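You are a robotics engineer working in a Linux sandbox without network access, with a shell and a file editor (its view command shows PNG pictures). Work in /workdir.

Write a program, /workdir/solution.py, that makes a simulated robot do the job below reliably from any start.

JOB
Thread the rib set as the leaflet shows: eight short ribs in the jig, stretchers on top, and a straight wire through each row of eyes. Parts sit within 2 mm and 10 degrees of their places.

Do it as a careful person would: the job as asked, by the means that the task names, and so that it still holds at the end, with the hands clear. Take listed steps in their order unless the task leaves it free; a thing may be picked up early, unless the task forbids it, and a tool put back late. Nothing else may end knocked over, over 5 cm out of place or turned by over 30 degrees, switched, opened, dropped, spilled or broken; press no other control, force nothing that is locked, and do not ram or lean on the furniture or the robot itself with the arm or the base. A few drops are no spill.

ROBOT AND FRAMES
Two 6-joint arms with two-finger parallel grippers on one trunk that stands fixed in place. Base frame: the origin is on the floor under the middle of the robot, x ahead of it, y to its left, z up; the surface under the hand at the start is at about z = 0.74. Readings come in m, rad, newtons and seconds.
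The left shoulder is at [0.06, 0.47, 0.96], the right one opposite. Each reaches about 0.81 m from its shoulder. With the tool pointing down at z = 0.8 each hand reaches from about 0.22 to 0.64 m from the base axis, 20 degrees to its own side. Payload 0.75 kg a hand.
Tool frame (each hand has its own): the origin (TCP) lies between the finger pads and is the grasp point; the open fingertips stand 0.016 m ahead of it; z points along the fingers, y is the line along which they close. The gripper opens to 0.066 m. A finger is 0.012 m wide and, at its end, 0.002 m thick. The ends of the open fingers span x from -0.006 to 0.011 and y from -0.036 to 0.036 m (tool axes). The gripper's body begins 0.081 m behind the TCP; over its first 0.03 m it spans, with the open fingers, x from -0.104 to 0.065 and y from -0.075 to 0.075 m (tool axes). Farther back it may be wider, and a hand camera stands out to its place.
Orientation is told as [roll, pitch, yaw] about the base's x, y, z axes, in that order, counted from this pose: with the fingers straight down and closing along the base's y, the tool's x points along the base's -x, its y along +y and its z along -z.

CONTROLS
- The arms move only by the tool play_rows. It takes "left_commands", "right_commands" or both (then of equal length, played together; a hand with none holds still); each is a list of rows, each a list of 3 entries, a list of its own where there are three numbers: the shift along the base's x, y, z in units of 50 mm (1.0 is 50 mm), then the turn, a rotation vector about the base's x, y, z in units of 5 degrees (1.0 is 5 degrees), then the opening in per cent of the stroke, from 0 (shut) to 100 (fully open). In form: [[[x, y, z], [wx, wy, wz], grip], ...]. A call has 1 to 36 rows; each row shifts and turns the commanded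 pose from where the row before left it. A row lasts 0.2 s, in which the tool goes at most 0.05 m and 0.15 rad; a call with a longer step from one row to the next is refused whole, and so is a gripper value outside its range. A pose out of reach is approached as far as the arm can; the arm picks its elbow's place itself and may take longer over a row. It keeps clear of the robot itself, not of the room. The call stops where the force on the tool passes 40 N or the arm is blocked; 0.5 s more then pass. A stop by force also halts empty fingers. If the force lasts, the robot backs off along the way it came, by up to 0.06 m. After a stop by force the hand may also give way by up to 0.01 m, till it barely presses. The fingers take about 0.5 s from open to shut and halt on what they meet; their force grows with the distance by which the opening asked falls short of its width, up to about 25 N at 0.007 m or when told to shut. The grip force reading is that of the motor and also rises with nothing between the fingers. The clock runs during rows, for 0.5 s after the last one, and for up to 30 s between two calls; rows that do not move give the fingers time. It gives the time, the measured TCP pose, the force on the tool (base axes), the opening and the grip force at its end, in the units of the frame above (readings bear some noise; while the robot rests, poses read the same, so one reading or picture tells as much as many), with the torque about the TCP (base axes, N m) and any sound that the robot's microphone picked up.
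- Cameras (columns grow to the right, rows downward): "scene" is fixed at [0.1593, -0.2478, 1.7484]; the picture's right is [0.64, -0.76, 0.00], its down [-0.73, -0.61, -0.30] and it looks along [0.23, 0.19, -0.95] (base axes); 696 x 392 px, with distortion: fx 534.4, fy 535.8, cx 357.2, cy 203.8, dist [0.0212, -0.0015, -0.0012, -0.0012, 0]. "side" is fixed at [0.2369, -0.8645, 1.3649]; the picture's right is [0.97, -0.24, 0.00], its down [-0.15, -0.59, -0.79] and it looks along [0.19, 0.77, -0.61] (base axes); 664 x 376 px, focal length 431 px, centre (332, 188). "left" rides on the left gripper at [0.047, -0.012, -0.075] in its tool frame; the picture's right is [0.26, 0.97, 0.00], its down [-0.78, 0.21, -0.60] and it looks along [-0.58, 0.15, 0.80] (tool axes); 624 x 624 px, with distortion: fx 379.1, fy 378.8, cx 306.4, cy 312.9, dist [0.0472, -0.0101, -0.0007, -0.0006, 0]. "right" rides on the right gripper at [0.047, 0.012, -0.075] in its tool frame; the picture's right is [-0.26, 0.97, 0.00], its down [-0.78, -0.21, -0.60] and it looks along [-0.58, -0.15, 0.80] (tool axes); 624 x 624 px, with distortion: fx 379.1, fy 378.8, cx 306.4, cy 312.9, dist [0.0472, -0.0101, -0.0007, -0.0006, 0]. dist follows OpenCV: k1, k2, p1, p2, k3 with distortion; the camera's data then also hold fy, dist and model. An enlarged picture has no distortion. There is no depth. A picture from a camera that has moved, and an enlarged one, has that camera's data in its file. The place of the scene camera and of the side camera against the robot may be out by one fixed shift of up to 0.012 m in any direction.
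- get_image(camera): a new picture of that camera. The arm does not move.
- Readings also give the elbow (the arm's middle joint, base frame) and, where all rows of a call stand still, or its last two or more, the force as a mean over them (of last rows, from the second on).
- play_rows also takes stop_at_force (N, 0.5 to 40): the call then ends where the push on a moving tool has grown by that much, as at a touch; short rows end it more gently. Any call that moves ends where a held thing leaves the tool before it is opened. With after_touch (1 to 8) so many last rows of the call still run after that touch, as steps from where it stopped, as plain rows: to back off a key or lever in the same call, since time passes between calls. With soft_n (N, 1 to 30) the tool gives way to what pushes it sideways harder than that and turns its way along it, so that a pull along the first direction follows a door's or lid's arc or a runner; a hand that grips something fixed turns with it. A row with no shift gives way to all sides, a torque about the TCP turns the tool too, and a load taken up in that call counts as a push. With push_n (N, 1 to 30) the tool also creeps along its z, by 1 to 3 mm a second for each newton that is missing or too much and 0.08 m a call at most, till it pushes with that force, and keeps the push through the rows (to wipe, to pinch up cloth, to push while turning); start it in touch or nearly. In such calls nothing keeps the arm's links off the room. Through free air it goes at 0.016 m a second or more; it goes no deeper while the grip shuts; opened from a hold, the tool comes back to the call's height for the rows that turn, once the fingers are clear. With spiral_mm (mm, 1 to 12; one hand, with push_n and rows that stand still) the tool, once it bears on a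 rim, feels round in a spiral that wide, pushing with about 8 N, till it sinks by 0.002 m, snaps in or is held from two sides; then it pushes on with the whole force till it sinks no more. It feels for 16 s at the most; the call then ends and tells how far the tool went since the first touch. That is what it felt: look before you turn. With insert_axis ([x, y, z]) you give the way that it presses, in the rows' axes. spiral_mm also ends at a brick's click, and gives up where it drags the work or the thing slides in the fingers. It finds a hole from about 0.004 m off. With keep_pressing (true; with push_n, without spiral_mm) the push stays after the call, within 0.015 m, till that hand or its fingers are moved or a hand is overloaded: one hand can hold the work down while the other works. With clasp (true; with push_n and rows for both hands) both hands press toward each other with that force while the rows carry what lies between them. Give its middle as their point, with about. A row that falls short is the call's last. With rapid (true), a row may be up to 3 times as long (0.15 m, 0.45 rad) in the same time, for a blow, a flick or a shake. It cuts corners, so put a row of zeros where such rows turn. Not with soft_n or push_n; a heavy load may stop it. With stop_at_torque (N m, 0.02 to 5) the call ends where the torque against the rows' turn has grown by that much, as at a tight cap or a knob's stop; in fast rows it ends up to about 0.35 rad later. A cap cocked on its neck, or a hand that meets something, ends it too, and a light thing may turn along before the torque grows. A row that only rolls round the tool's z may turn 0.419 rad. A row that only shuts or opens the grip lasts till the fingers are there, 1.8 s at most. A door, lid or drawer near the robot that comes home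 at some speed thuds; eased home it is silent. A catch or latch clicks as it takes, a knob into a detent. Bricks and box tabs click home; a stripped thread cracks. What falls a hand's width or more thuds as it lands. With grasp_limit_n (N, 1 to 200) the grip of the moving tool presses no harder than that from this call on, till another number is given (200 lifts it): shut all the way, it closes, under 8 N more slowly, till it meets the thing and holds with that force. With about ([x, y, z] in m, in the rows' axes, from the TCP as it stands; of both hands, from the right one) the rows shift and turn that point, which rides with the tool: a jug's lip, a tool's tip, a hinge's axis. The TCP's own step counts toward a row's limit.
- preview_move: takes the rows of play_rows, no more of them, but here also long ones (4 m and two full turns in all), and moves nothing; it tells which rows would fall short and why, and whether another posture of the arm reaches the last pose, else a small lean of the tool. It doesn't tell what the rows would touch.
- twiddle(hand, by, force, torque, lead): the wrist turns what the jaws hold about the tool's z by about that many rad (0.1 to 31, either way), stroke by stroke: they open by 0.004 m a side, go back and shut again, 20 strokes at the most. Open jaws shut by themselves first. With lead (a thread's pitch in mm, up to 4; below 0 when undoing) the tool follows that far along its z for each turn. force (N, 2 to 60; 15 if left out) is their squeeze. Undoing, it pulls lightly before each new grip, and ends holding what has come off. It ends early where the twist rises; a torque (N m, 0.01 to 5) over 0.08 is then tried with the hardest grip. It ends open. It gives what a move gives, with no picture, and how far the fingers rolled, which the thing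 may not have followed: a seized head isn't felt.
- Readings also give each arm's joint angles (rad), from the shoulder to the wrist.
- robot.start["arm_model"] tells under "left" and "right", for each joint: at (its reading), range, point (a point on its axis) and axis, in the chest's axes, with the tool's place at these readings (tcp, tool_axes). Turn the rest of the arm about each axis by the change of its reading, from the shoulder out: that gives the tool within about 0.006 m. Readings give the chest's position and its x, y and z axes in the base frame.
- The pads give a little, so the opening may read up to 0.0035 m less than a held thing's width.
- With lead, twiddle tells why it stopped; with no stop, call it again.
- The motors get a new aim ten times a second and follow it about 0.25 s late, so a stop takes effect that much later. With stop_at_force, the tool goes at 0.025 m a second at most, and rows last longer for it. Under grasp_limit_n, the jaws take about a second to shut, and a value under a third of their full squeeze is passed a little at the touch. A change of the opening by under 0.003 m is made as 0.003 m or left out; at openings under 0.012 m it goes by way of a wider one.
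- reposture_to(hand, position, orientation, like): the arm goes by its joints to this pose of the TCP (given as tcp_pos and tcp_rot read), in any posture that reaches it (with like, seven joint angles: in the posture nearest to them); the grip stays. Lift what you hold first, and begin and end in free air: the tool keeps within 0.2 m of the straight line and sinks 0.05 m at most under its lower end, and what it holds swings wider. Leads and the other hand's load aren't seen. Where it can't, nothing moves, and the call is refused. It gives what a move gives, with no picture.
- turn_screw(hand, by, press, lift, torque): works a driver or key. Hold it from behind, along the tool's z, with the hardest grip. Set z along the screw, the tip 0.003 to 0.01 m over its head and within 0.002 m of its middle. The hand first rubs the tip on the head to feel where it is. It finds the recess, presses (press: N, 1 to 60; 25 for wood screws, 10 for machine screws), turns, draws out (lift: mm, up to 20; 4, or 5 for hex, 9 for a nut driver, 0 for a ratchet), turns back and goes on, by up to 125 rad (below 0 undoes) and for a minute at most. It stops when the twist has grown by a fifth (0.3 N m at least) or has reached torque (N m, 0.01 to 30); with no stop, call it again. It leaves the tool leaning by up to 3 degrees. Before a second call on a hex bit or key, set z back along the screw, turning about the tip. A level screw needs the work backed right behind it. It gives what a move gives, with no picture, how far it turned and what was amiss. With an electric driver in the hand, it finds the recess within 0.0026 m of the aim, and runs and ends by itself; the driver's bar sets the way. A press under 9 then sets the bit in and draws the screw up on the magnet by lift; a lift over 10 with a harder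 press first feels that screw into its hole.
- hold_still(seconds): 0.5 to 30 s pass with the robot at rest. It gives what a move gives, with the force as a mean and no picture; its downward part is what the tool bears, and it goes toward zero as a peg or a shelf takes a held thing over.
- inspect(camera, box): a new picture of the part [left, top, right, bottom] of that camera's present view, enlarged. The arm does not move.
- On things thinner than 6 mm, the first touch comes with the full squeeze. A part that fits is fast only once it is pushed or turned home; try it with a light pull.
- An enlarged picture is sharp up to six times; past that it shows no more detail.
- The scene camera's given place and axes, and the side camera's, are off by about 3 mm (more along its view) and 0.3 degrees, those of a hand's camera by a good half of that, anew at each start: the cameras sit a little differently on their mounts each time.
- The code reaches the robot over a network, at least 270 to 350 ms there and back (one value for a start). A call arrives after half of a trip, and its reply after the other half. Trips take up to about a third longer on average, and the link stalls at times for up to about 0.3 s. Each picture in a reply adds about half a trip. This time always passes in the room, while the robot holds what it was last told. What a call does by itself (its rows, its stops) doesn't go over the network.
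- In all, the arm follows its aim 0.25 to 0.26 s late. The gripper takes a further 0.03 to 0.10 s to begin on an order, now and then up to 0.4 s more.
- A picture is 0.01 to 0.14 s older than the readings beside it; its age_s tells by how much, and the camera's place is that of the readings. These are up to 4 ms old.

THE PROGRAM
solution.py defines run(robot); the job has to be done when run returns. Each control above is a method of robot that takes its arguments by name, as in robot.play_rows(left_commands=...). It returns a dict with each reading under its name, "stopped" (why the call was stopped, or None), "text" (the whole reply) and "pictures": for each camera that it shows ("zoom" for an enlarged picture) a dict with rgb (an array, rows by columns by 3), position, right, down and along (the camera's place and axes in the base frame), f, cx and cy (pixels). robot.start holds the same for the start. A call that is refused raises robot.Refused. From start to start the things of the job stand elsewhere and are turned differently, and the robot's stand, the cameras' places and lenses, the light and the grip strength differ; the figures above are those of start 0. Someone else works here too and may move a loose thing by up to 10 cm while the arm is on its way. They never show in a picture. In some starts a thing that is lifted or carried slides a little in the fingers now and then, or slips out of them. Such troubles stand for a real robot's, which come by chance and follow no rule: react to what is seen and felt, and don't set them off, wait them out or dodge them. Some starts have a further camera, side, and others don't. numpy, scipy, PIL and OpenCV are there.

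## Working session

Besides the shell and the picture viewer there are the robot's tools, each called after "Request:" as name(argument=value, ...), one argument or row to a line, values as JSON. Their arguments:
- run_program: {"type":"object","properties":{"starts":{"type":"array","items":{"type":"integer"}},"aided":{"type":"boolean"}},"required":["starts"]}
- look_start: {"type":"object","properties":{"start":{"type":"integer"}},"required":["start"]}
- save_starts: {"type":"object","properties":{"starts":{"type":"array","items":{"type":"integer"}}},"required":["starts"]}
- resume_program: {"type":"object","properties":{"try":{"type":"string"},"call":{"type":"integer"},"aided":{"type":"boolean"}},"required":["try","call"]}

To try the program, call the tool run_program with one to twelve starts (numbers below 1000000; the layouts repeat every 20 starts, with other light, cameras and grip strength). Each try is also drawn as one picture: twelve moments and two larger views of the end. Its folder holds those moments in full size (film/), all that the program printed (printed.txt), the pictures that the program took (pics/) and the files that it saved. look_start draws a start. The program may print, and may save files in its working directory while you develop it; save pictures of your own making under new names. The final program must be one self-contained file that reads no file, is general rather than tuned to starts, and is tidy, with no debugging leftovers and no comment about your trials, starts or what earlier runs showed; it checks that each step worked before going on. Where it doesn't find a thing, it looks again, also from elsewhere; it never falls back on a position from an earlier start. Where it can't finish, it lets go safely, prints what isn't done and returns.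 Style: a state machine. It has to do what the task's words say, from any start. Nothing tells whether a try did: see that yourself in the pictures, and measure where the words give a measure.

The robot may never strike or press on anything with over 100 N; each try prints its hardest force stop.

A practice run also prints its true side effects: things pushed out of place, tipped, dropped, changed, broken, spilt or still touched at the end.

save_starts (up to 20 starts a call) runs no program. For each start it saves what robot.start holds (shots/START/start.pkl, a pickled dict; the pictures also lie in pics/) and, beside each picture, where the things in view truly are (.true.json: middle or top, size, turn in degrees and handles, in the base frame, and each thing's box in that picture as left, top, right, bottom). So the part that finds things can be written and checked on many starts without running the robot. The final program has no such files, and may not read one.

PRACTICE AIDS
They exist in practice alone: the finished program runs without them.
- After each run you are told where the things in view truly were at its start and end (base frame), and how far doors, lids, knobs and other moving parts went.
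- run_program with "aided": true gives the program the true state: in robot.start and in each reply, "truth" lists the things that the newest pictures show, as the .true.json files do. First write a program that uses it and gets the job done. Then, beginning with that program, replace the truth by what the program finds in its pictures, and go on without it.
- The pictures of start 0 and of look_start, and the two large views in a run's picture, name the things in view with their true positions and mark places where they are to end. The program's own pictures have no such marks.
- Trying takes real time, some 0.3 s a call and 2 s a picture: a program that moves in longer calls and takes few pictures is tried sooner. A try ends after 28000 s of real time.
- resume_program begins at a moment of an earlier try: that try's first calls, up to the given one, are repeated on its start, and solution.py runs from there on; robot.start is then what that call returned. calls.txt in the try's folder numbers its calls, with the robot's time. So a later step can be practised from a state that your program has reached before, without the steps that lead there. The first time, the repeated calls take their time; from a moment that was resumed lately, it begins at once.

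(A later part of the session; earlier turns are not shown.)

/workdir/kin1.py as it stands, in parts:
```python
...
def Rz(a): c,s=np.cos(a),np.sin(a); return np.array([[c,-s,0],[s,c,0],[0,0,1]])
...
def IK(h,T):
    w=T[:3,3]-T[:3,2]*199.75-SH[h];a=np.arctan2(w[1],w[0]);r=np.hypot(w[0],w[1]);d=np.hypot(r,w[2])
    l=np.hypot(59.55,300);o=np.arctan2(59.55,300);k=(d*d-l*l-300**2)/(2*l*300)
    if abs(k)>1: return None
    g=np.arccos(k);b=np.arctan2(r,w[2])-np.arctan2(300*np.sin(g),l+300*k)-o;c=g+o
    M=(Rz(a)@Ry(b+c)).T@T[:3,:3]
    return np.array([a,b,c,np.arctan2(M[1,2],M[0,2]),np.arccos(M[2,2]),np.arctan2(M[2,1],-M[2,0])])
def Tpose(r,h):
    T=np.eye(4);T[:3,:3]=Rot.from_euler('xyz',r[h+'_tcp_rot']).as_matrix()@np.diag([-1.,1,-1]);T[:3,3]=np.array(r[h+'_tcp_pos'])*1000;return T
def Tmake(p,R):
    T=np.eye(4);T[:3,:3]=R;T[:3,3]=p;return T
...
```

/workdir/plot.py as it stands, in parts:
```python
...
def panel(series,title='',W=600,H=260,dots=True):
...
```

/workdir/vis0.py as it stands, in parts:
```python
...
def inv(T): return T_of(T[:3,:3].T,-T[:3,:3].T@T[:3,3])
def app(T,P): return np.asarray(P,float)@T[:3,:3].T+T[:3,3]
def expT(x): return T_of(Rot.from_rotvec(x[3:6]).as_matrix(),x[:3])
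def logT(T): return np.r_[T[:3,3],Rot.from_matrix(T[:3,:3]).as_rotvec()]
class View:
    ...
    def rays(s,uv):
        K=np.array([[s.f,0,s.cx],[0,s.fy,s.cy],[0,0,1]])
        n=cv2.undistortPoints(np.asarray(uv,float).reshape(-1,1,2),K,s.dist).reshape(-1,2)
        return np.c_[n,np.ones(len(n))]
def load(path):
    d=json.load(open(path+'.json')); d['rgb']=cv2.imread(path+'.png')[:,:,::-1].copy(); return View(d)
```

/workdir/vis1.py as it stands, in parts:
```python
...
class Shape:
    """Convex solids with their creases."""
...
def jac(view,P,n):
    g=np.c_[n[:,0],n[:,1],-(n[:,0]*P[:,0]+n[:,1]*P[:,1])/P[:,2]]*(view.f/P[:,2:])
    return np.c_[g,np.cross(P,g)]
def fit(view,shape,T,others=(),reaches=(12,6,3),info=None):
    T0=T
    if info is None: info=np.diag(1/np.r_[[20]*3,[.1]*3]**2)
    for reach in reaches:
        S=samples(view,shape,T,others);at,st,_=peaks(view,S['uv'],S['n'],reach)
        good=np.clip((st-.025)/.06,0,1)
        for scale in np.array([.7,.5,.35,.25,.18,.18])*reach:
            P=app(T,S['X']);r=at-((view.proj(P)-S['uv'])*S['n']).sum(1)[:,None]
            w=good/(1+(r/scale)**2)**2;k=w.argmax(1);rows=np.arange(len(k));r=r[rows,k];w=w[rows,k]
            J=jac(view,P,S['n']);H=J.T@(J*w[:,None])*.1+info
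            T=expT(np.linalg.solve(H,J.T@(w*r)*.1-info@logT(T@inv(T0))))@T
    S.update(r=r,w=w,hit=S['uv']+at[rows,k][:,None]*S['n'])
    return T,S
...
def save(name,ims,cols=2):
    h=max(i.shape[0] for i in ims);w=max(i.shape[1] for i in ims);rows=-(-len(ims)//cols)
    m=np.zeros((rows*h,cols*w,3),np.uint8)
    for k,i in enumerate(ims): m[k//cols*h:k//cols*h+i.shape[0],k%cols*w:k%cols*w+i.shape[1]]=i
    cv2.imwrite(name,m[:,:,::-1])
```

View /workdir/tmp/m1.png

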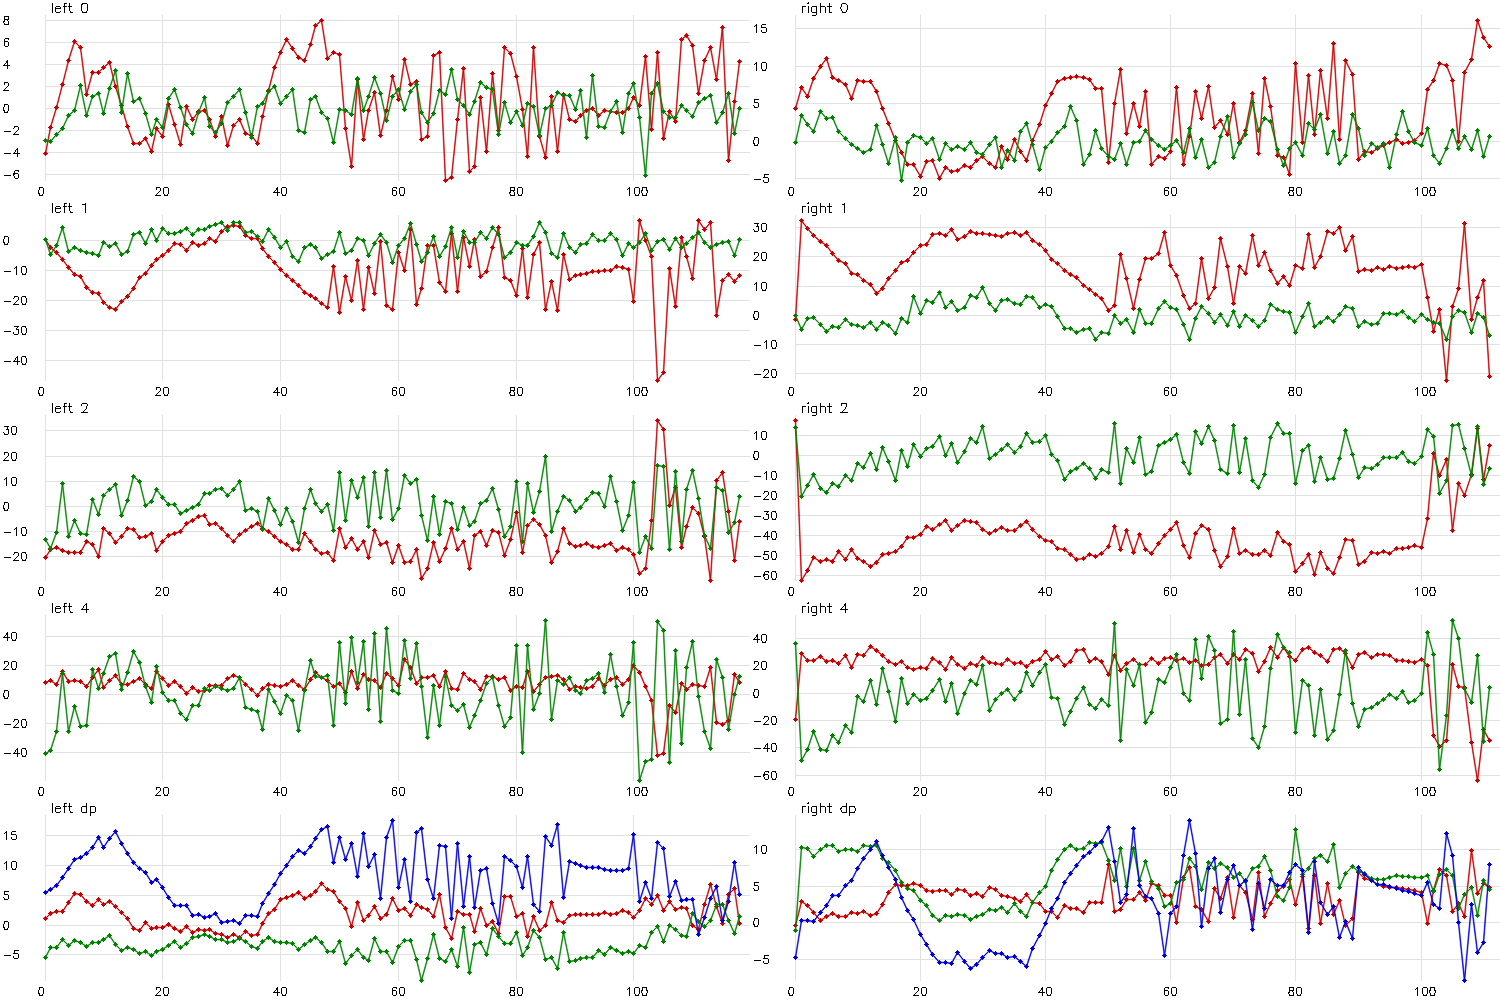

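```bash
cd /workdir; cat > an3.py <<'EOF'
from kin1 import *
from plot import panel
from vis1 import save
import pickle
np.set_printoptions(precision=2,suppress=True,linewidth=170)
L=pickle.load(open('runs/004_start3/log.pkl','rb'));ims=[]
D={}
for h in ('left','right'):
    E=[e for e in L if e['kind'] in('rows','hold') and e['h']==h][(h=='right'):][:49]
    Tc=np.array([Tmake(e['cmd'][h][0]*1000,e['cmd'][h][1]) for e in E]);T=np.array([Tpose(e['r'],h) for e in E])
    a=IK(h,T[0])[0];B=Rz(a)
    w=lambda T:np.array([Rot.from_matrix(t[:3,:3]@T[0][:3,:3].T).as_rotvec()@B for t in T])*1000
    p=lambda T:(T[:,:3,3]-T[0,:3,3])@B
    D[h]=[panel([p(Tc)[:,j],p(T)[:,j]],f'{h} pos {j}',W=750,H=170) for j in range(3)]+[panel([w(Tc)[:,j],w(T)[:,j]],f'{h} rot {j}',W=750,H=170) for j in range(3)]
save('tmp/m1.png',[D[h][j] for j in range(6) for h in D],2)
for s in range(6):
    st=pickle.load(open(f'shots/{s}/start.pkl','rb'));print(st['left_tcp_rot'],st['right_tcp_rot'],st['left_contact_force'],st['right_contact_force'])
EOF
python3 an3.py
```

```text
[0.021, 0.012, -0.004] [-0.017, 0.012, 0.004] [-0.2, -0.1, -0.5] [0.2, -0.6, -0.4]
[0.016, 0.012, -0.002] [-0.016, 0.016, 0.009] [-0.7, -0.9, -0.1] [-0.4, 0.8, 0.6]
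[0.007, 0.017, 0.0] [-0.021, 0.012, 0.005] [0.7, -0.2, 0.0] [0.6, 1.6, -0.5]
[0.009, 0.016, -0.003] [-0.021, 0.012, 0.009] [0.5, 0.4, -0.1] [0.6, 0.1, -0.1]
[0.016, 0.014, -0.002] [-0.019, 0.012, 0.003] [-0.6, 0.2, -0.2] [-0.6, 0.8, 0.1]
[0.007, 0.018, 0.0] [-0.019, 0.014, 0.007] [0.0, -0.3, -0.6] [-0.3, -0.4, -0.9]
```

View /workdir/tmp/m1.png

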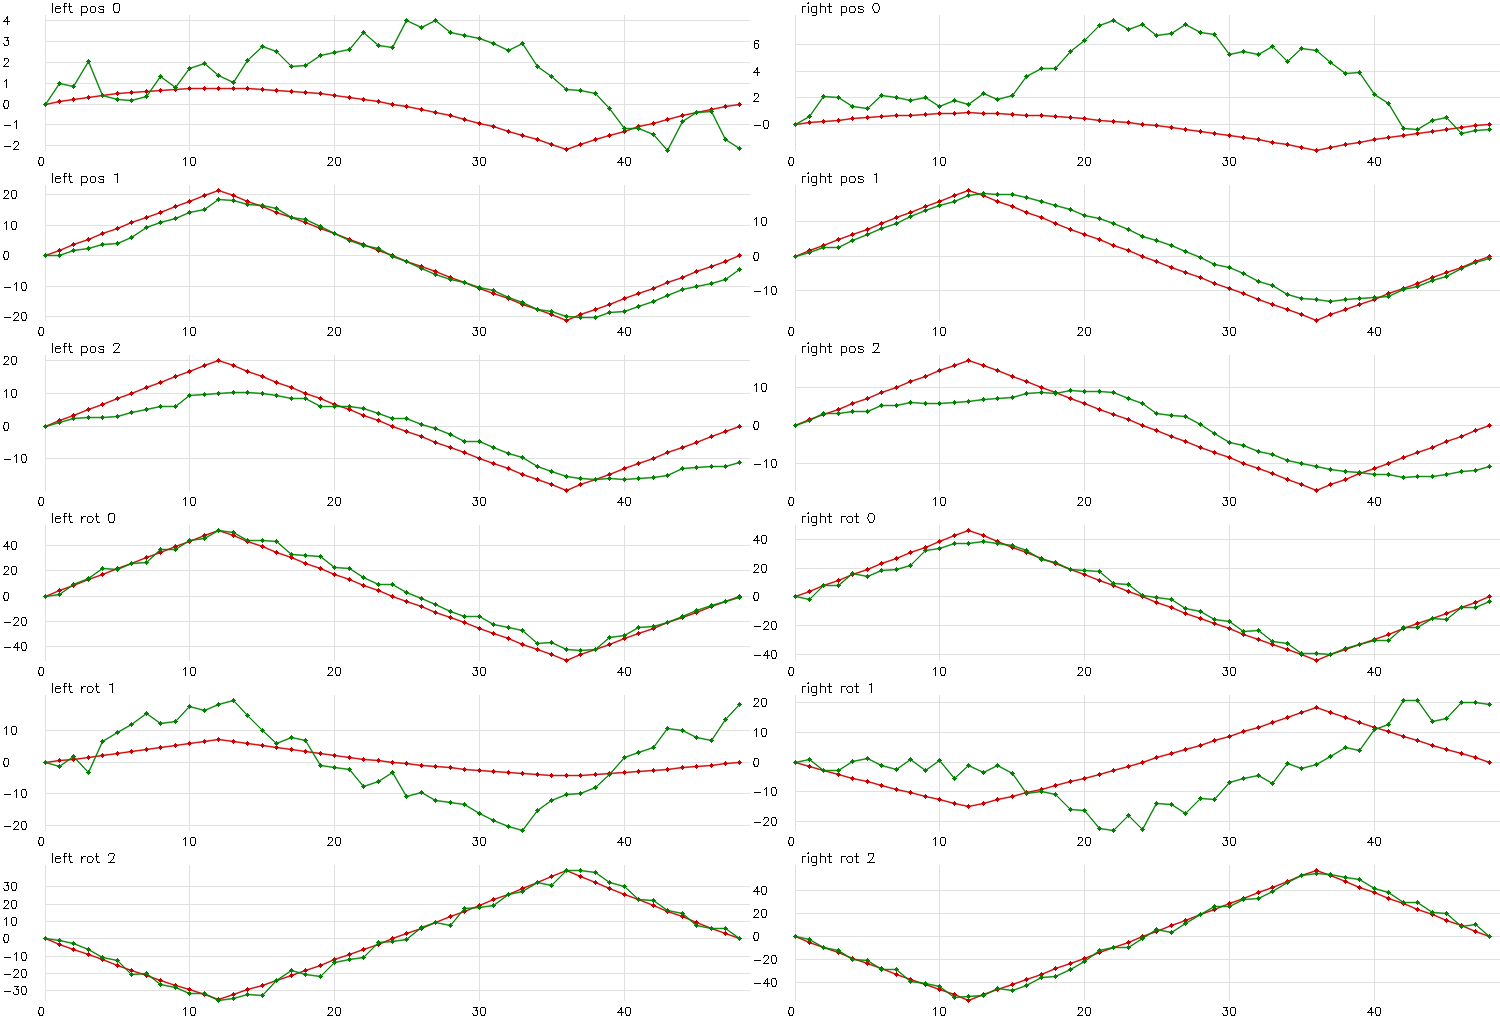

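```bash
cd /workdir; cat > runlib.py <<'EOF'
import pickle,glob,os
from vis1 import *
def pictures(run):
    """pairs each logged picture with its file"""
    L=pickle.load(open(f'{run}/log.pkl','rb'));F=[f[:-4] for f in sorted(glob.glob(f'{run}/pics/*.png'),key=lambda f:int(os.path.basename(f).split('_')[0])) if not os.path.basename(f).startswith('000')]
    out=[];last=None;k=0
    for e in L:
        if e['kind'] in('pic','zoom'): out.append(dict(e,file=F[k],read=last));k+=1
        else: last=e['r']
    return out
EOF
python3 -c "
from runlib import *
P=pictures('runs/004_start3')
print([(os.path.basename(p['file']),p['tag']) for p in P if p['tag'] not in('loop','rand')])
F=[p for p in P if p['tag'].startswith('finger') and p['cam']=='left']
ims=[np.clip(255*(load(F[i]['file']).rgb/255.)**.55,0,255).astype(np.uint8) for i in (0,4,7,6,9,10)]
save('tmp/m1.png',ims,3)
print(P[0]['r'])
"
```

```text
[('004_left', 'jig'), ('146_left', 'finger 100'), ('149_left', 'finger 75'), ('151_left', 'finger 50'), ('152_zoom', 'finger 50'), ('154_left', 'finger 25'), ('157_left', 'finger 10'), ('158_zoom', 'finger 10'), ('160_left', 'finger 0'), ('161_zoom', 'finger 0'), ('163_zoom', 'finger 100'), ('164_zoom', 'finger 100'), ('167_left', 'jig'), ('169_left', 'jig'), ('171_left', 'jig'), ('174_left', 'jig'), ('176_left', 'jig'), ('178_left', 'jig'), ('181_left', 'jig'), ('183_left', 'jig'), ('185_left', 'jig'), ('187_left', 'jig'), ('190_left', 'holder'), ('192_left', 'holder'), ('194_left', 'holder'), ('196_left', 'holder'), ('199_left', 'holder'), ('201_left', 'holder'), ('203_left', 'holder'), ('205_left', 'holder'), ('209_right', 'jig'), ('338_right', 'finger 100'), ('340_right', 'finger 75'), ('342_right', 'finger 50'), ('344_right', 'finger 25'), ('346_right', 'finger 10'), ('348_right',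 'finger 0'), ('352_right', 'jig'), ('354_right', 'jig'), ('356_right', 'jig'), ('358_right', 'jig'), ('360_right', 'jig'), ('362_right', 'wireholder'), ('365_right', 'wireholder'), ('367_right', 'wireholder'), ('369_right', 'wireholder'), ('371_right', 'wireholder'), ('373_right', 'wireholder')]
{'stopped': None, 'text': 'taken', 'taken': ''}
```

View /workdir/tmp/m1.png

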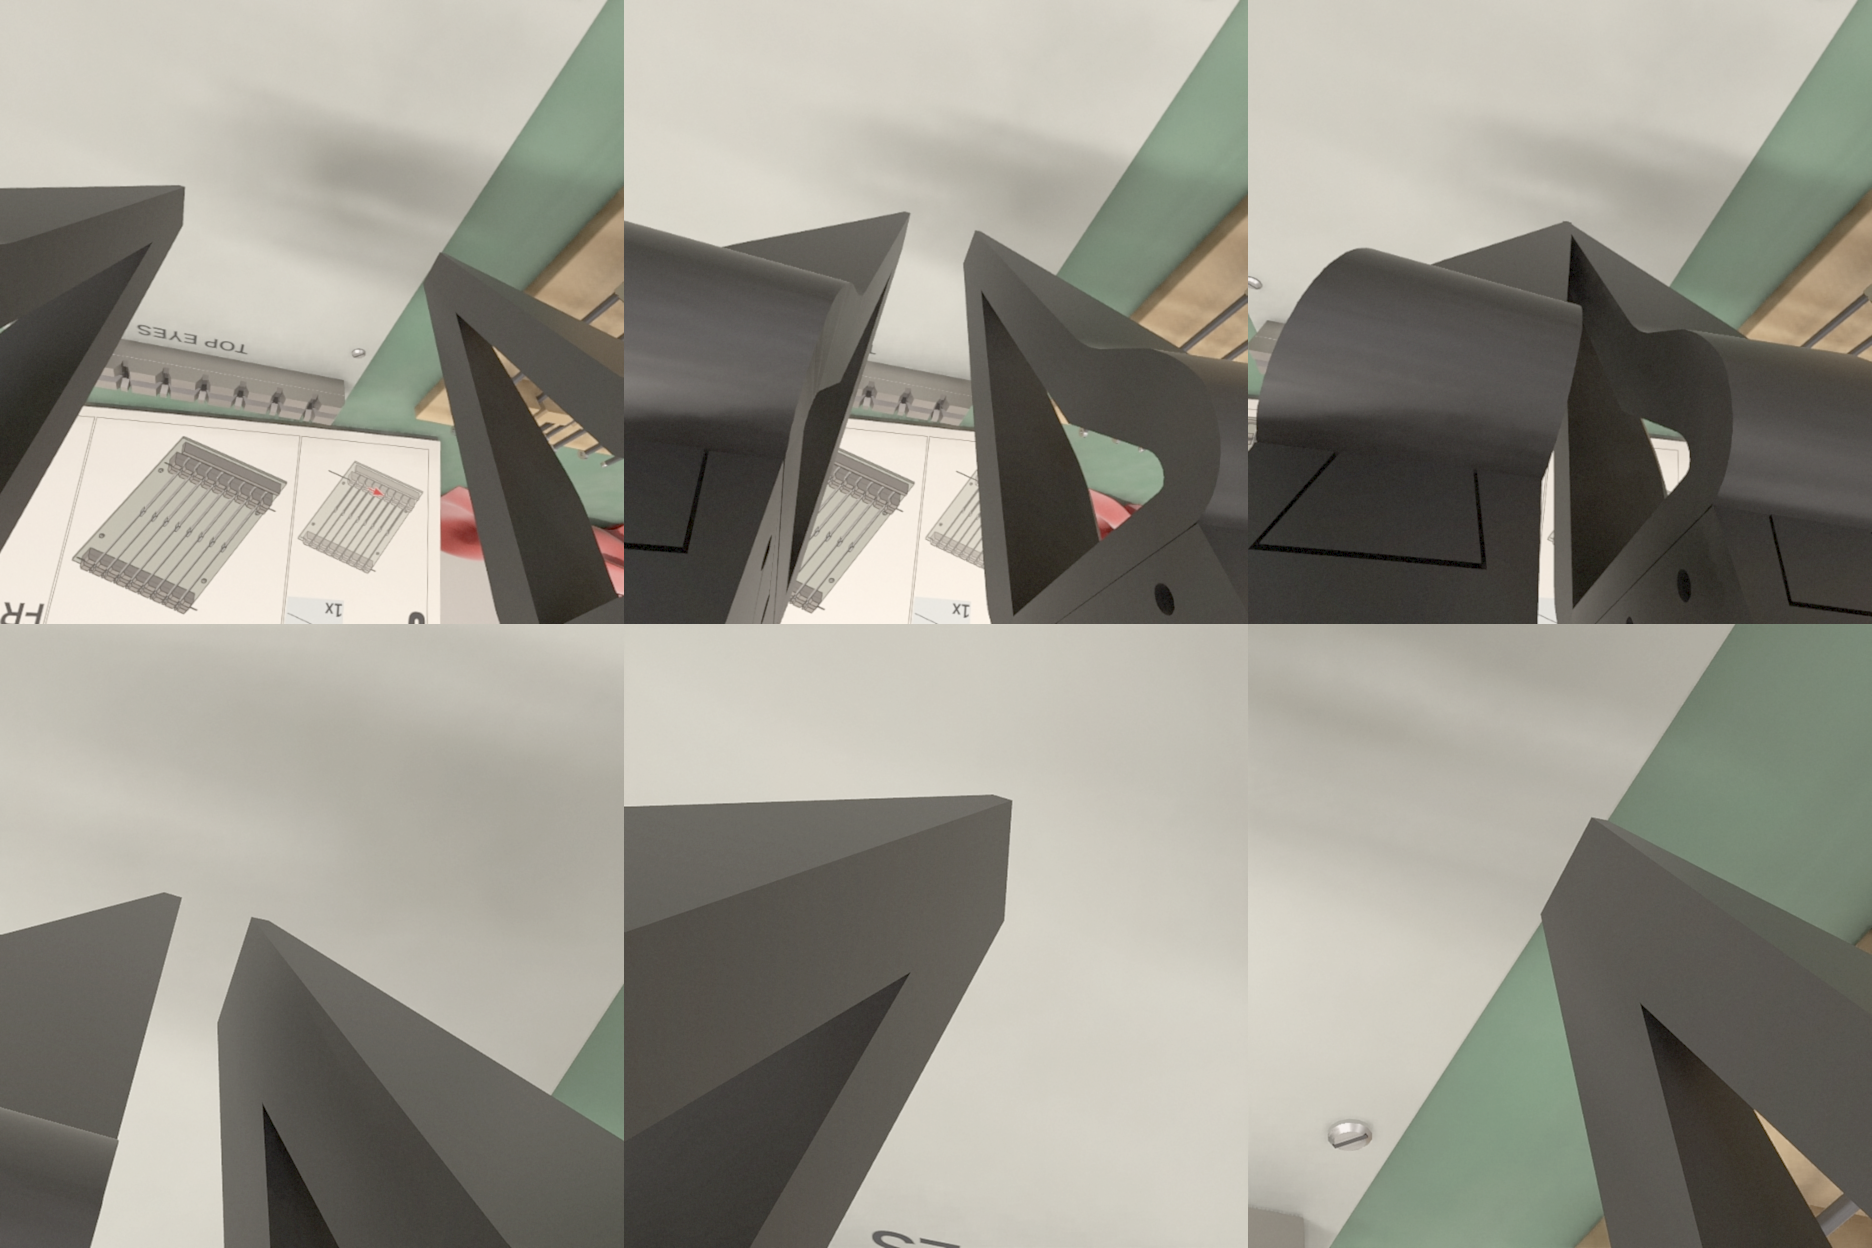

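```bash
cd /workdir; cat > shapefit.py <<'EOF'
from vis1 import *
def refine(build,pr,free,items,rounds=((12,6),(6,3),(3,2)),verbose=True,pw=.3):
    """items: dicts with view,T,args,others,info,T0; joint fit of shape parameters and poses"""
    for reaches in rounds:
        H=np.eye(len(free))*pw**2*.1;g=np.zeros(len(free));tot=[]
        cache={}
        for it in items:
            key=repr(it.get('args',()))
            if key not in cache:
                sh=Shape(build(pr,*it.get('args',())));dP=[]
                for k in free:
                    q=dict(pr);q[k]+=1e-3;dP.append((np.concatenate([np.asarray(p,float) for p,_ in build(q,*it.get('args',()))])-sh.points)/1e-3)
                cache[key]=sh,np.array(dP)
            sh,dP=cache[key];v=it['view'];info=it.get('info',np.diag(1/np.r_[[20]*3,[.1]*3]**2))
            k=max(1,int(round((v.f/379)**.5)))
            T,S=fit(v,sh,it['T'],it.get('others',()),[r*k for r in reaches],info,it.get('T0'));it['T']=T;it['S']=S
            P=app(T,S['X']);J=jac(v,P,S['n']);e=sh.edges[S['edge']]
            dX=dP[:,e[:,0]]*(1-S['frac'])[:,None]+dP[:,e[:,1]]*S['frac'][:,None]
            Js=np.einsum('knj,nj->nk',dX@T[:3,:3].T,J[:,:3]);w=S['w0']/(1+(S['r']/(reaches[-1]*k*.6))**2)**2*.1/k**2;r=S['r']
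            A=J.T@(J*w[:,None])+info;B=J.T@(Js*w[:,None]);bp=J.T@(w*r)-info@logT(T@inv(it.get('T0',T)))
            H+=Js.T@(Js*w[:,None])-B.T@np.linalg.solve(A,B);g+=Js.T@(w*r)-B.T@np.linalg.solve(A,bp)
            tot.append(np.sqrt((w*r*r).sum()/max(w.sum(),1e-9))/k)
        d=np.linalg.solve(H,g)
        for k,x in zip(free,d): pr[k]+=x
        if verbose: print('rms',np.round(np.mean(tot),3),'step',np.round(np.abs(d).max(),3))
    sd=np.sqrt(np.diag(np.linalg.inv(H)))
    print(', '.join(f'{k}={pr[k]:.2f}({s:.2f})' for k,s in zip(free,sd)))
    return pr
EOF
python3 - <<'EOF'
import re
s=open('/workdir/vis1.py').read()
s=s.replace("reaches=(12,6,3),info=None):\n    T0=T","reaches=(12,6,3),info=None,T0=None):\n    T0=T if T0 is None else T0")
s=s.replace("S.update(r=r,w=w,","S.update(r=r,w=w,w0=good[rows,k],").replace("(st-.025)/.06","(st-.015)/.05")
open('/workdir/vis1.py','w').write(s)
EOF
cat > fing.py <<'EOF'
from shapefit import *
from runlib import *
from kin1 import Tpose
np.set_printoptions(precision=3,suppress=True,linewidth=170)
M={}
for h in ('left','right'):
    X=[];ref=None
    for s in range(20):
        st=pickle.load(open(f'shots/{s}/start.pkl','rb'));m=inv(Tpose(st,h))@View(st['pictures'][h]).T
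        ref=m if ref is None else ref;X.append(logT(inv(ref)@m))
    M[h]=ref@expT(np.mean(X,0));print(h,M[h][:3],np.std(X,0))
pickle.dump(M,open('tmp/mount.pkl','wb'))
def fingers(p,w):
    S=[]
    for s in (-1,1):
        L=35;y=w/2+p['y0'];z=p['z0']
        S.append(([(x,s*yy,z) for x in (p['x0'],p['x1']) for yy in (y,y+p['t0'])]+[(x,s*yy,z-L) for x in (p['x0']-p['a0'],p['x1']+p['a1']) for yy in (y+p['y1'],y+p['t1'])],3))
    return S
if __name__=='__main__':
    pr=dict(x0=-4,x1=8,z0=16,y0=0,y1=0,t0=1.5,t1=18,a0=8,a1=4)
    P=[p for p in pictures('runs/004_start3') if p['tag'].startswith('finger') and p['cam']=='left']
    # tip corners, hand-picked in the enlarged pictures
    pts={9:[(-33,(1012-624,800-624)),(-33,(1004-624,920-624))],10:[(33,(1592-1248,817-624)),(33,(1541-1248,914-624))],6:[(3,(251,917-624)),(3,(218,1023-624)),(-3,(182,897-624))],4:[(-8.3,(909-624,213)),(8.3,(975-624,231)),(8.3,(964-624,264))]}
    for k,l in pts.items():
        v=load(P[k]['file'])
        for y,uv in l:
            d=M['left'][:3,:3]@v.rays([uv])[0];o=M['left'][:3,3];print(k,y,o+d*(y-o[1])/d[1],o+d*(16-o[2])/d[2])
EOF
python3 fing.py
```

```text
left [[  0.256  -0.776  -0.577  47.217]
 [  0.967   0.206   0.152 -12.494]
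 [  0.001  -0.597   0.802 -76.006]] [0.544 0.488 0.371 0.001 0.001 0.001]
right [[ -0.256  -0.776  -0.577  47.213]
 [  0.967  -0.205  -0.153  12.503]
 [  0.001  -0.597   0.802 -73.762]] [0.44  0.446 0.321 0.001 0.001 0.001]
9 -33 [  9.868 -33.     16.765] [ 10.176 -32.831  16.   ]
9 -33 [ -0.6   -33.     17.191] [  0.011 -32.738  16.   ]
10 33 [10.971 33.    13.487] [ 9.953 34.278 16.   ]
10 33 [ 1.061 33.    13.468] [-0.245 34.287 16.   ]
6 3 [11.458  3.    12.29 ] [ 9.955  3.651 16.   ]
6 3 [ 1.97   3.    11.805] [-0.191  3.74  16.   ]
6 -3 [12.761 -3.     9.569] [10.172 -2.287 16.   ]
4 -8.3 [10.135 -8.3   15.734] [10.027 -8.288 16.   ]
4 8.3 [11.526  8.3   11.484] [ 9.684  9.373 16.   ]
4 8.3 [ 2.498  8.3   10.542] [-0.322  9.611 16.   ]
```

```bash
cd /workdir && ls && cat devlib.py kin1.py
```

```text
an1.py
an2.py
an3.py
ba0.py
ba1.py
devlib.py
e1.py
e2.py
fing.py
kin0.py
kin1.py
mont.py
pics
plot.py
runlib.py
runs
shapefit.py
shots
solution.py
start0
tmp
vis0.py
vis1.py
import numpy as np, pickle, time
from scipy.spatial.transform import Rotation as Rot
R0=np.diag([-1.,1,-1])
def rpy(r,p,y): return Rot.from_euler('xyz',np.radians([r,p,y])).as_matrix()@R0
class Dev:
    def __init__(s,robot):
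        s.robot=robot; s.last=robot.start; s.grip={'left':100,'right':100}; s.log=[]
        s.cmd={h:s.pose(h) for h in ('left','right')}
        s.n=0
    def pose(s,h):
        return np.array(s.last[h+'_tcp_pos']), Rot.from_euler('xyz',s.last[h+'_tcp_rot']).as_matrix()@R0
    def rec(s,kind,r,**kw):
        s.n+=1
        s.log.append(dict(n=s.n,kind=kind,r={k:v for k,v in r.items() if k!='pictures'},cmd={h:(c[0].copy(),c[1].copy()) for h,c in s.cmd.items()},**kw))
    def save(s): pickle.dump(s.log,open('log.pkl','wb'))
    def rows(s,h,rows,**kw):
        r=s.robot.play_rows(**{h+'_commands':rows},**kw); s.last=r; s.rec('rows',r,h=h,rows=rows)
        if r['stopped']: print('STOP',r['stopped'])
        return r
    def goto(s,h,p=None,R=None,grip=None,step=0.03,astep=0.1,still=0,**kw):
        p0,Rc=s.cmd[h]
        p=p0 if p is None else np.array(p,float); R=Rc if R is None else R
        if grip is not None: s.grip[h]=grip
        d=p-p0; w=Rot.from_matrix(R@Rc.T).as_rotvec()
        n=int(max(1,np.ceil(np.linalg.norm(d)/step),np.ceil(np.linalg.norm(w)/astep)))
        rows=[[list(map(float,d/n/0.05)),list(map(float,np.degrees(w)/n/5)),s.grip[h]]]*n+[[[0,0,0],[0,0,0],s.grip[h]]]*still
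        s.cmd[h]=(p.copy(),R.copy())
        for i in range(0,len(rows),36): r=s.rows(h,rows[i:i+36],**kw)
        return r
    def err(s,h):
        p,R=s.pose(h); pc,Rc=s.cmd[h]
        return np.round((p-pc)*1000,1), np.round(np.degrees(Rot.from_matrix(R@Rc.T).as_rotvec()),2)
    def pic(s,cam,tag=''):
        r=s.robot.get_image(camera=cam); s.rec('pic',r,cam=cam,tag=tag); print(s.n,'pic',cam,tag); return r['pictures'][cam]
    def zoom(s,cam,box,tag=''):
        r=s.robot.inspect(camera=cam,box=[int(b) for b in box]); s.rec('zoom',r,cam=cam,tag=tag,box=box); print(s.n,'zoom',cam,tag); return r['pictures']['zoom']
    def campose(s,h):
        p,R=s.pose(h); sg=1 if h=='right' else -1
        C=np.array([[-0.26*sg,0.97,0],[-0.78,-0.21*sg,-0.6],[-0.58,-0.15*sg,0.8]]).T
        return p+R@np.array([0.047,0.012*sg,-0.075]),R@C
    def zoom_at(s,h,X,half=80,tag=''):
        c,C=s.campose(h); q=C.T@(np.array(X)-c); u=379*q[0]/q[2]+306; v=379*q[1]/q[2]+313
        u=np.clip(u,half,624-half); v=np.clip(v,half,624-half)
        return s.zoom(h,[u-half,v-half,u+half,v+half],tag)
import numpy as np
from scipy.spatial.transform import Rotation as Rot
SH={'left':np.array([60,470,960.]),'right':np.array([60,-470,960.])}
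def Rz(a): c,s=np.cos(a),np.sin(a); return np.array([[c,-s,0],[s,c,0],[0,0,1]])
def Ry(a): c,s=np.cos(a),np.sin(a); return np.array([[c,0,s],[0,1,0],[-s,0,c]])
def Rx(a): c,s=np.cos(a),np.sin(a); return np.array([[1,0,0],[0,c,-s],[0,s,c]])
def FK(h,q):
    R=Rz(q[0])@Ry(q[1]);p=SH[h]+R@(59.55,0,300);R=R@Ry(q[2]);p=p+R[:,2]*300
    R=R@Rz(q[3])@Ry(q[4])@Rz(q[5]);T=np.eye(4);T[:3,:3]=R;T[:3,3]=p+R[:,2]*199.75;return T
def IK(h,T):
    w=T[:3,3]-T[:3,2]*199.75-SH[h];a=np.arctan2(w[1],w[0]);r=np.hypot(w[0],w[1]);d=np.hypot(r,w[2])
    l=np.hypot(59.55,300);o=np.arctan2(59.55,300);k=(d*d-l*l-300**2)/(2*l*300)
    if abs(k)>1: return None
    g=np.arccos(k);b=np.arctan2(r,w[2])-np.arctan2(300*np.sin(g),l+300*k)-o;c=g+o
    M=(Rz(a)@Ry(b+c)).T@T[:3,:3]
    return np.array([a,b,c,np.arctan2(M[1,2],M[0,2]),np.arccos(M[2,2]),np.arctan2(M[2,1],-M[2,0])])
def Tpose(r,h):
    T=np.eye(4);T[:3,:3]=Rot.from_euler('xyz',r[h+'_tcp_rot']).as_matrix()@np.diag([-1.,1,-1]);T[:3,3]=np.array(r[h+'_tcp_pos'])*1000;return T
def Tmake(p,R):
    T=np.eye(4);T[:3,:3]=R;T[:3,3]=p;return T
def JAC(h,q):
    T=FK(h,q);J=np.zeros((6,6))
    for j in range(6):
        d=np.zeros(6);d[j]=1e-5;U=FK(h,q+d);J[:3,j]=(U[:3,3]-T[:3,3])/1e-5;J[3:,j]=Rot.from_matrix(U[:3,:3]@T[:3,:3].T).as_rotvec()/1e-5
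    return J
```

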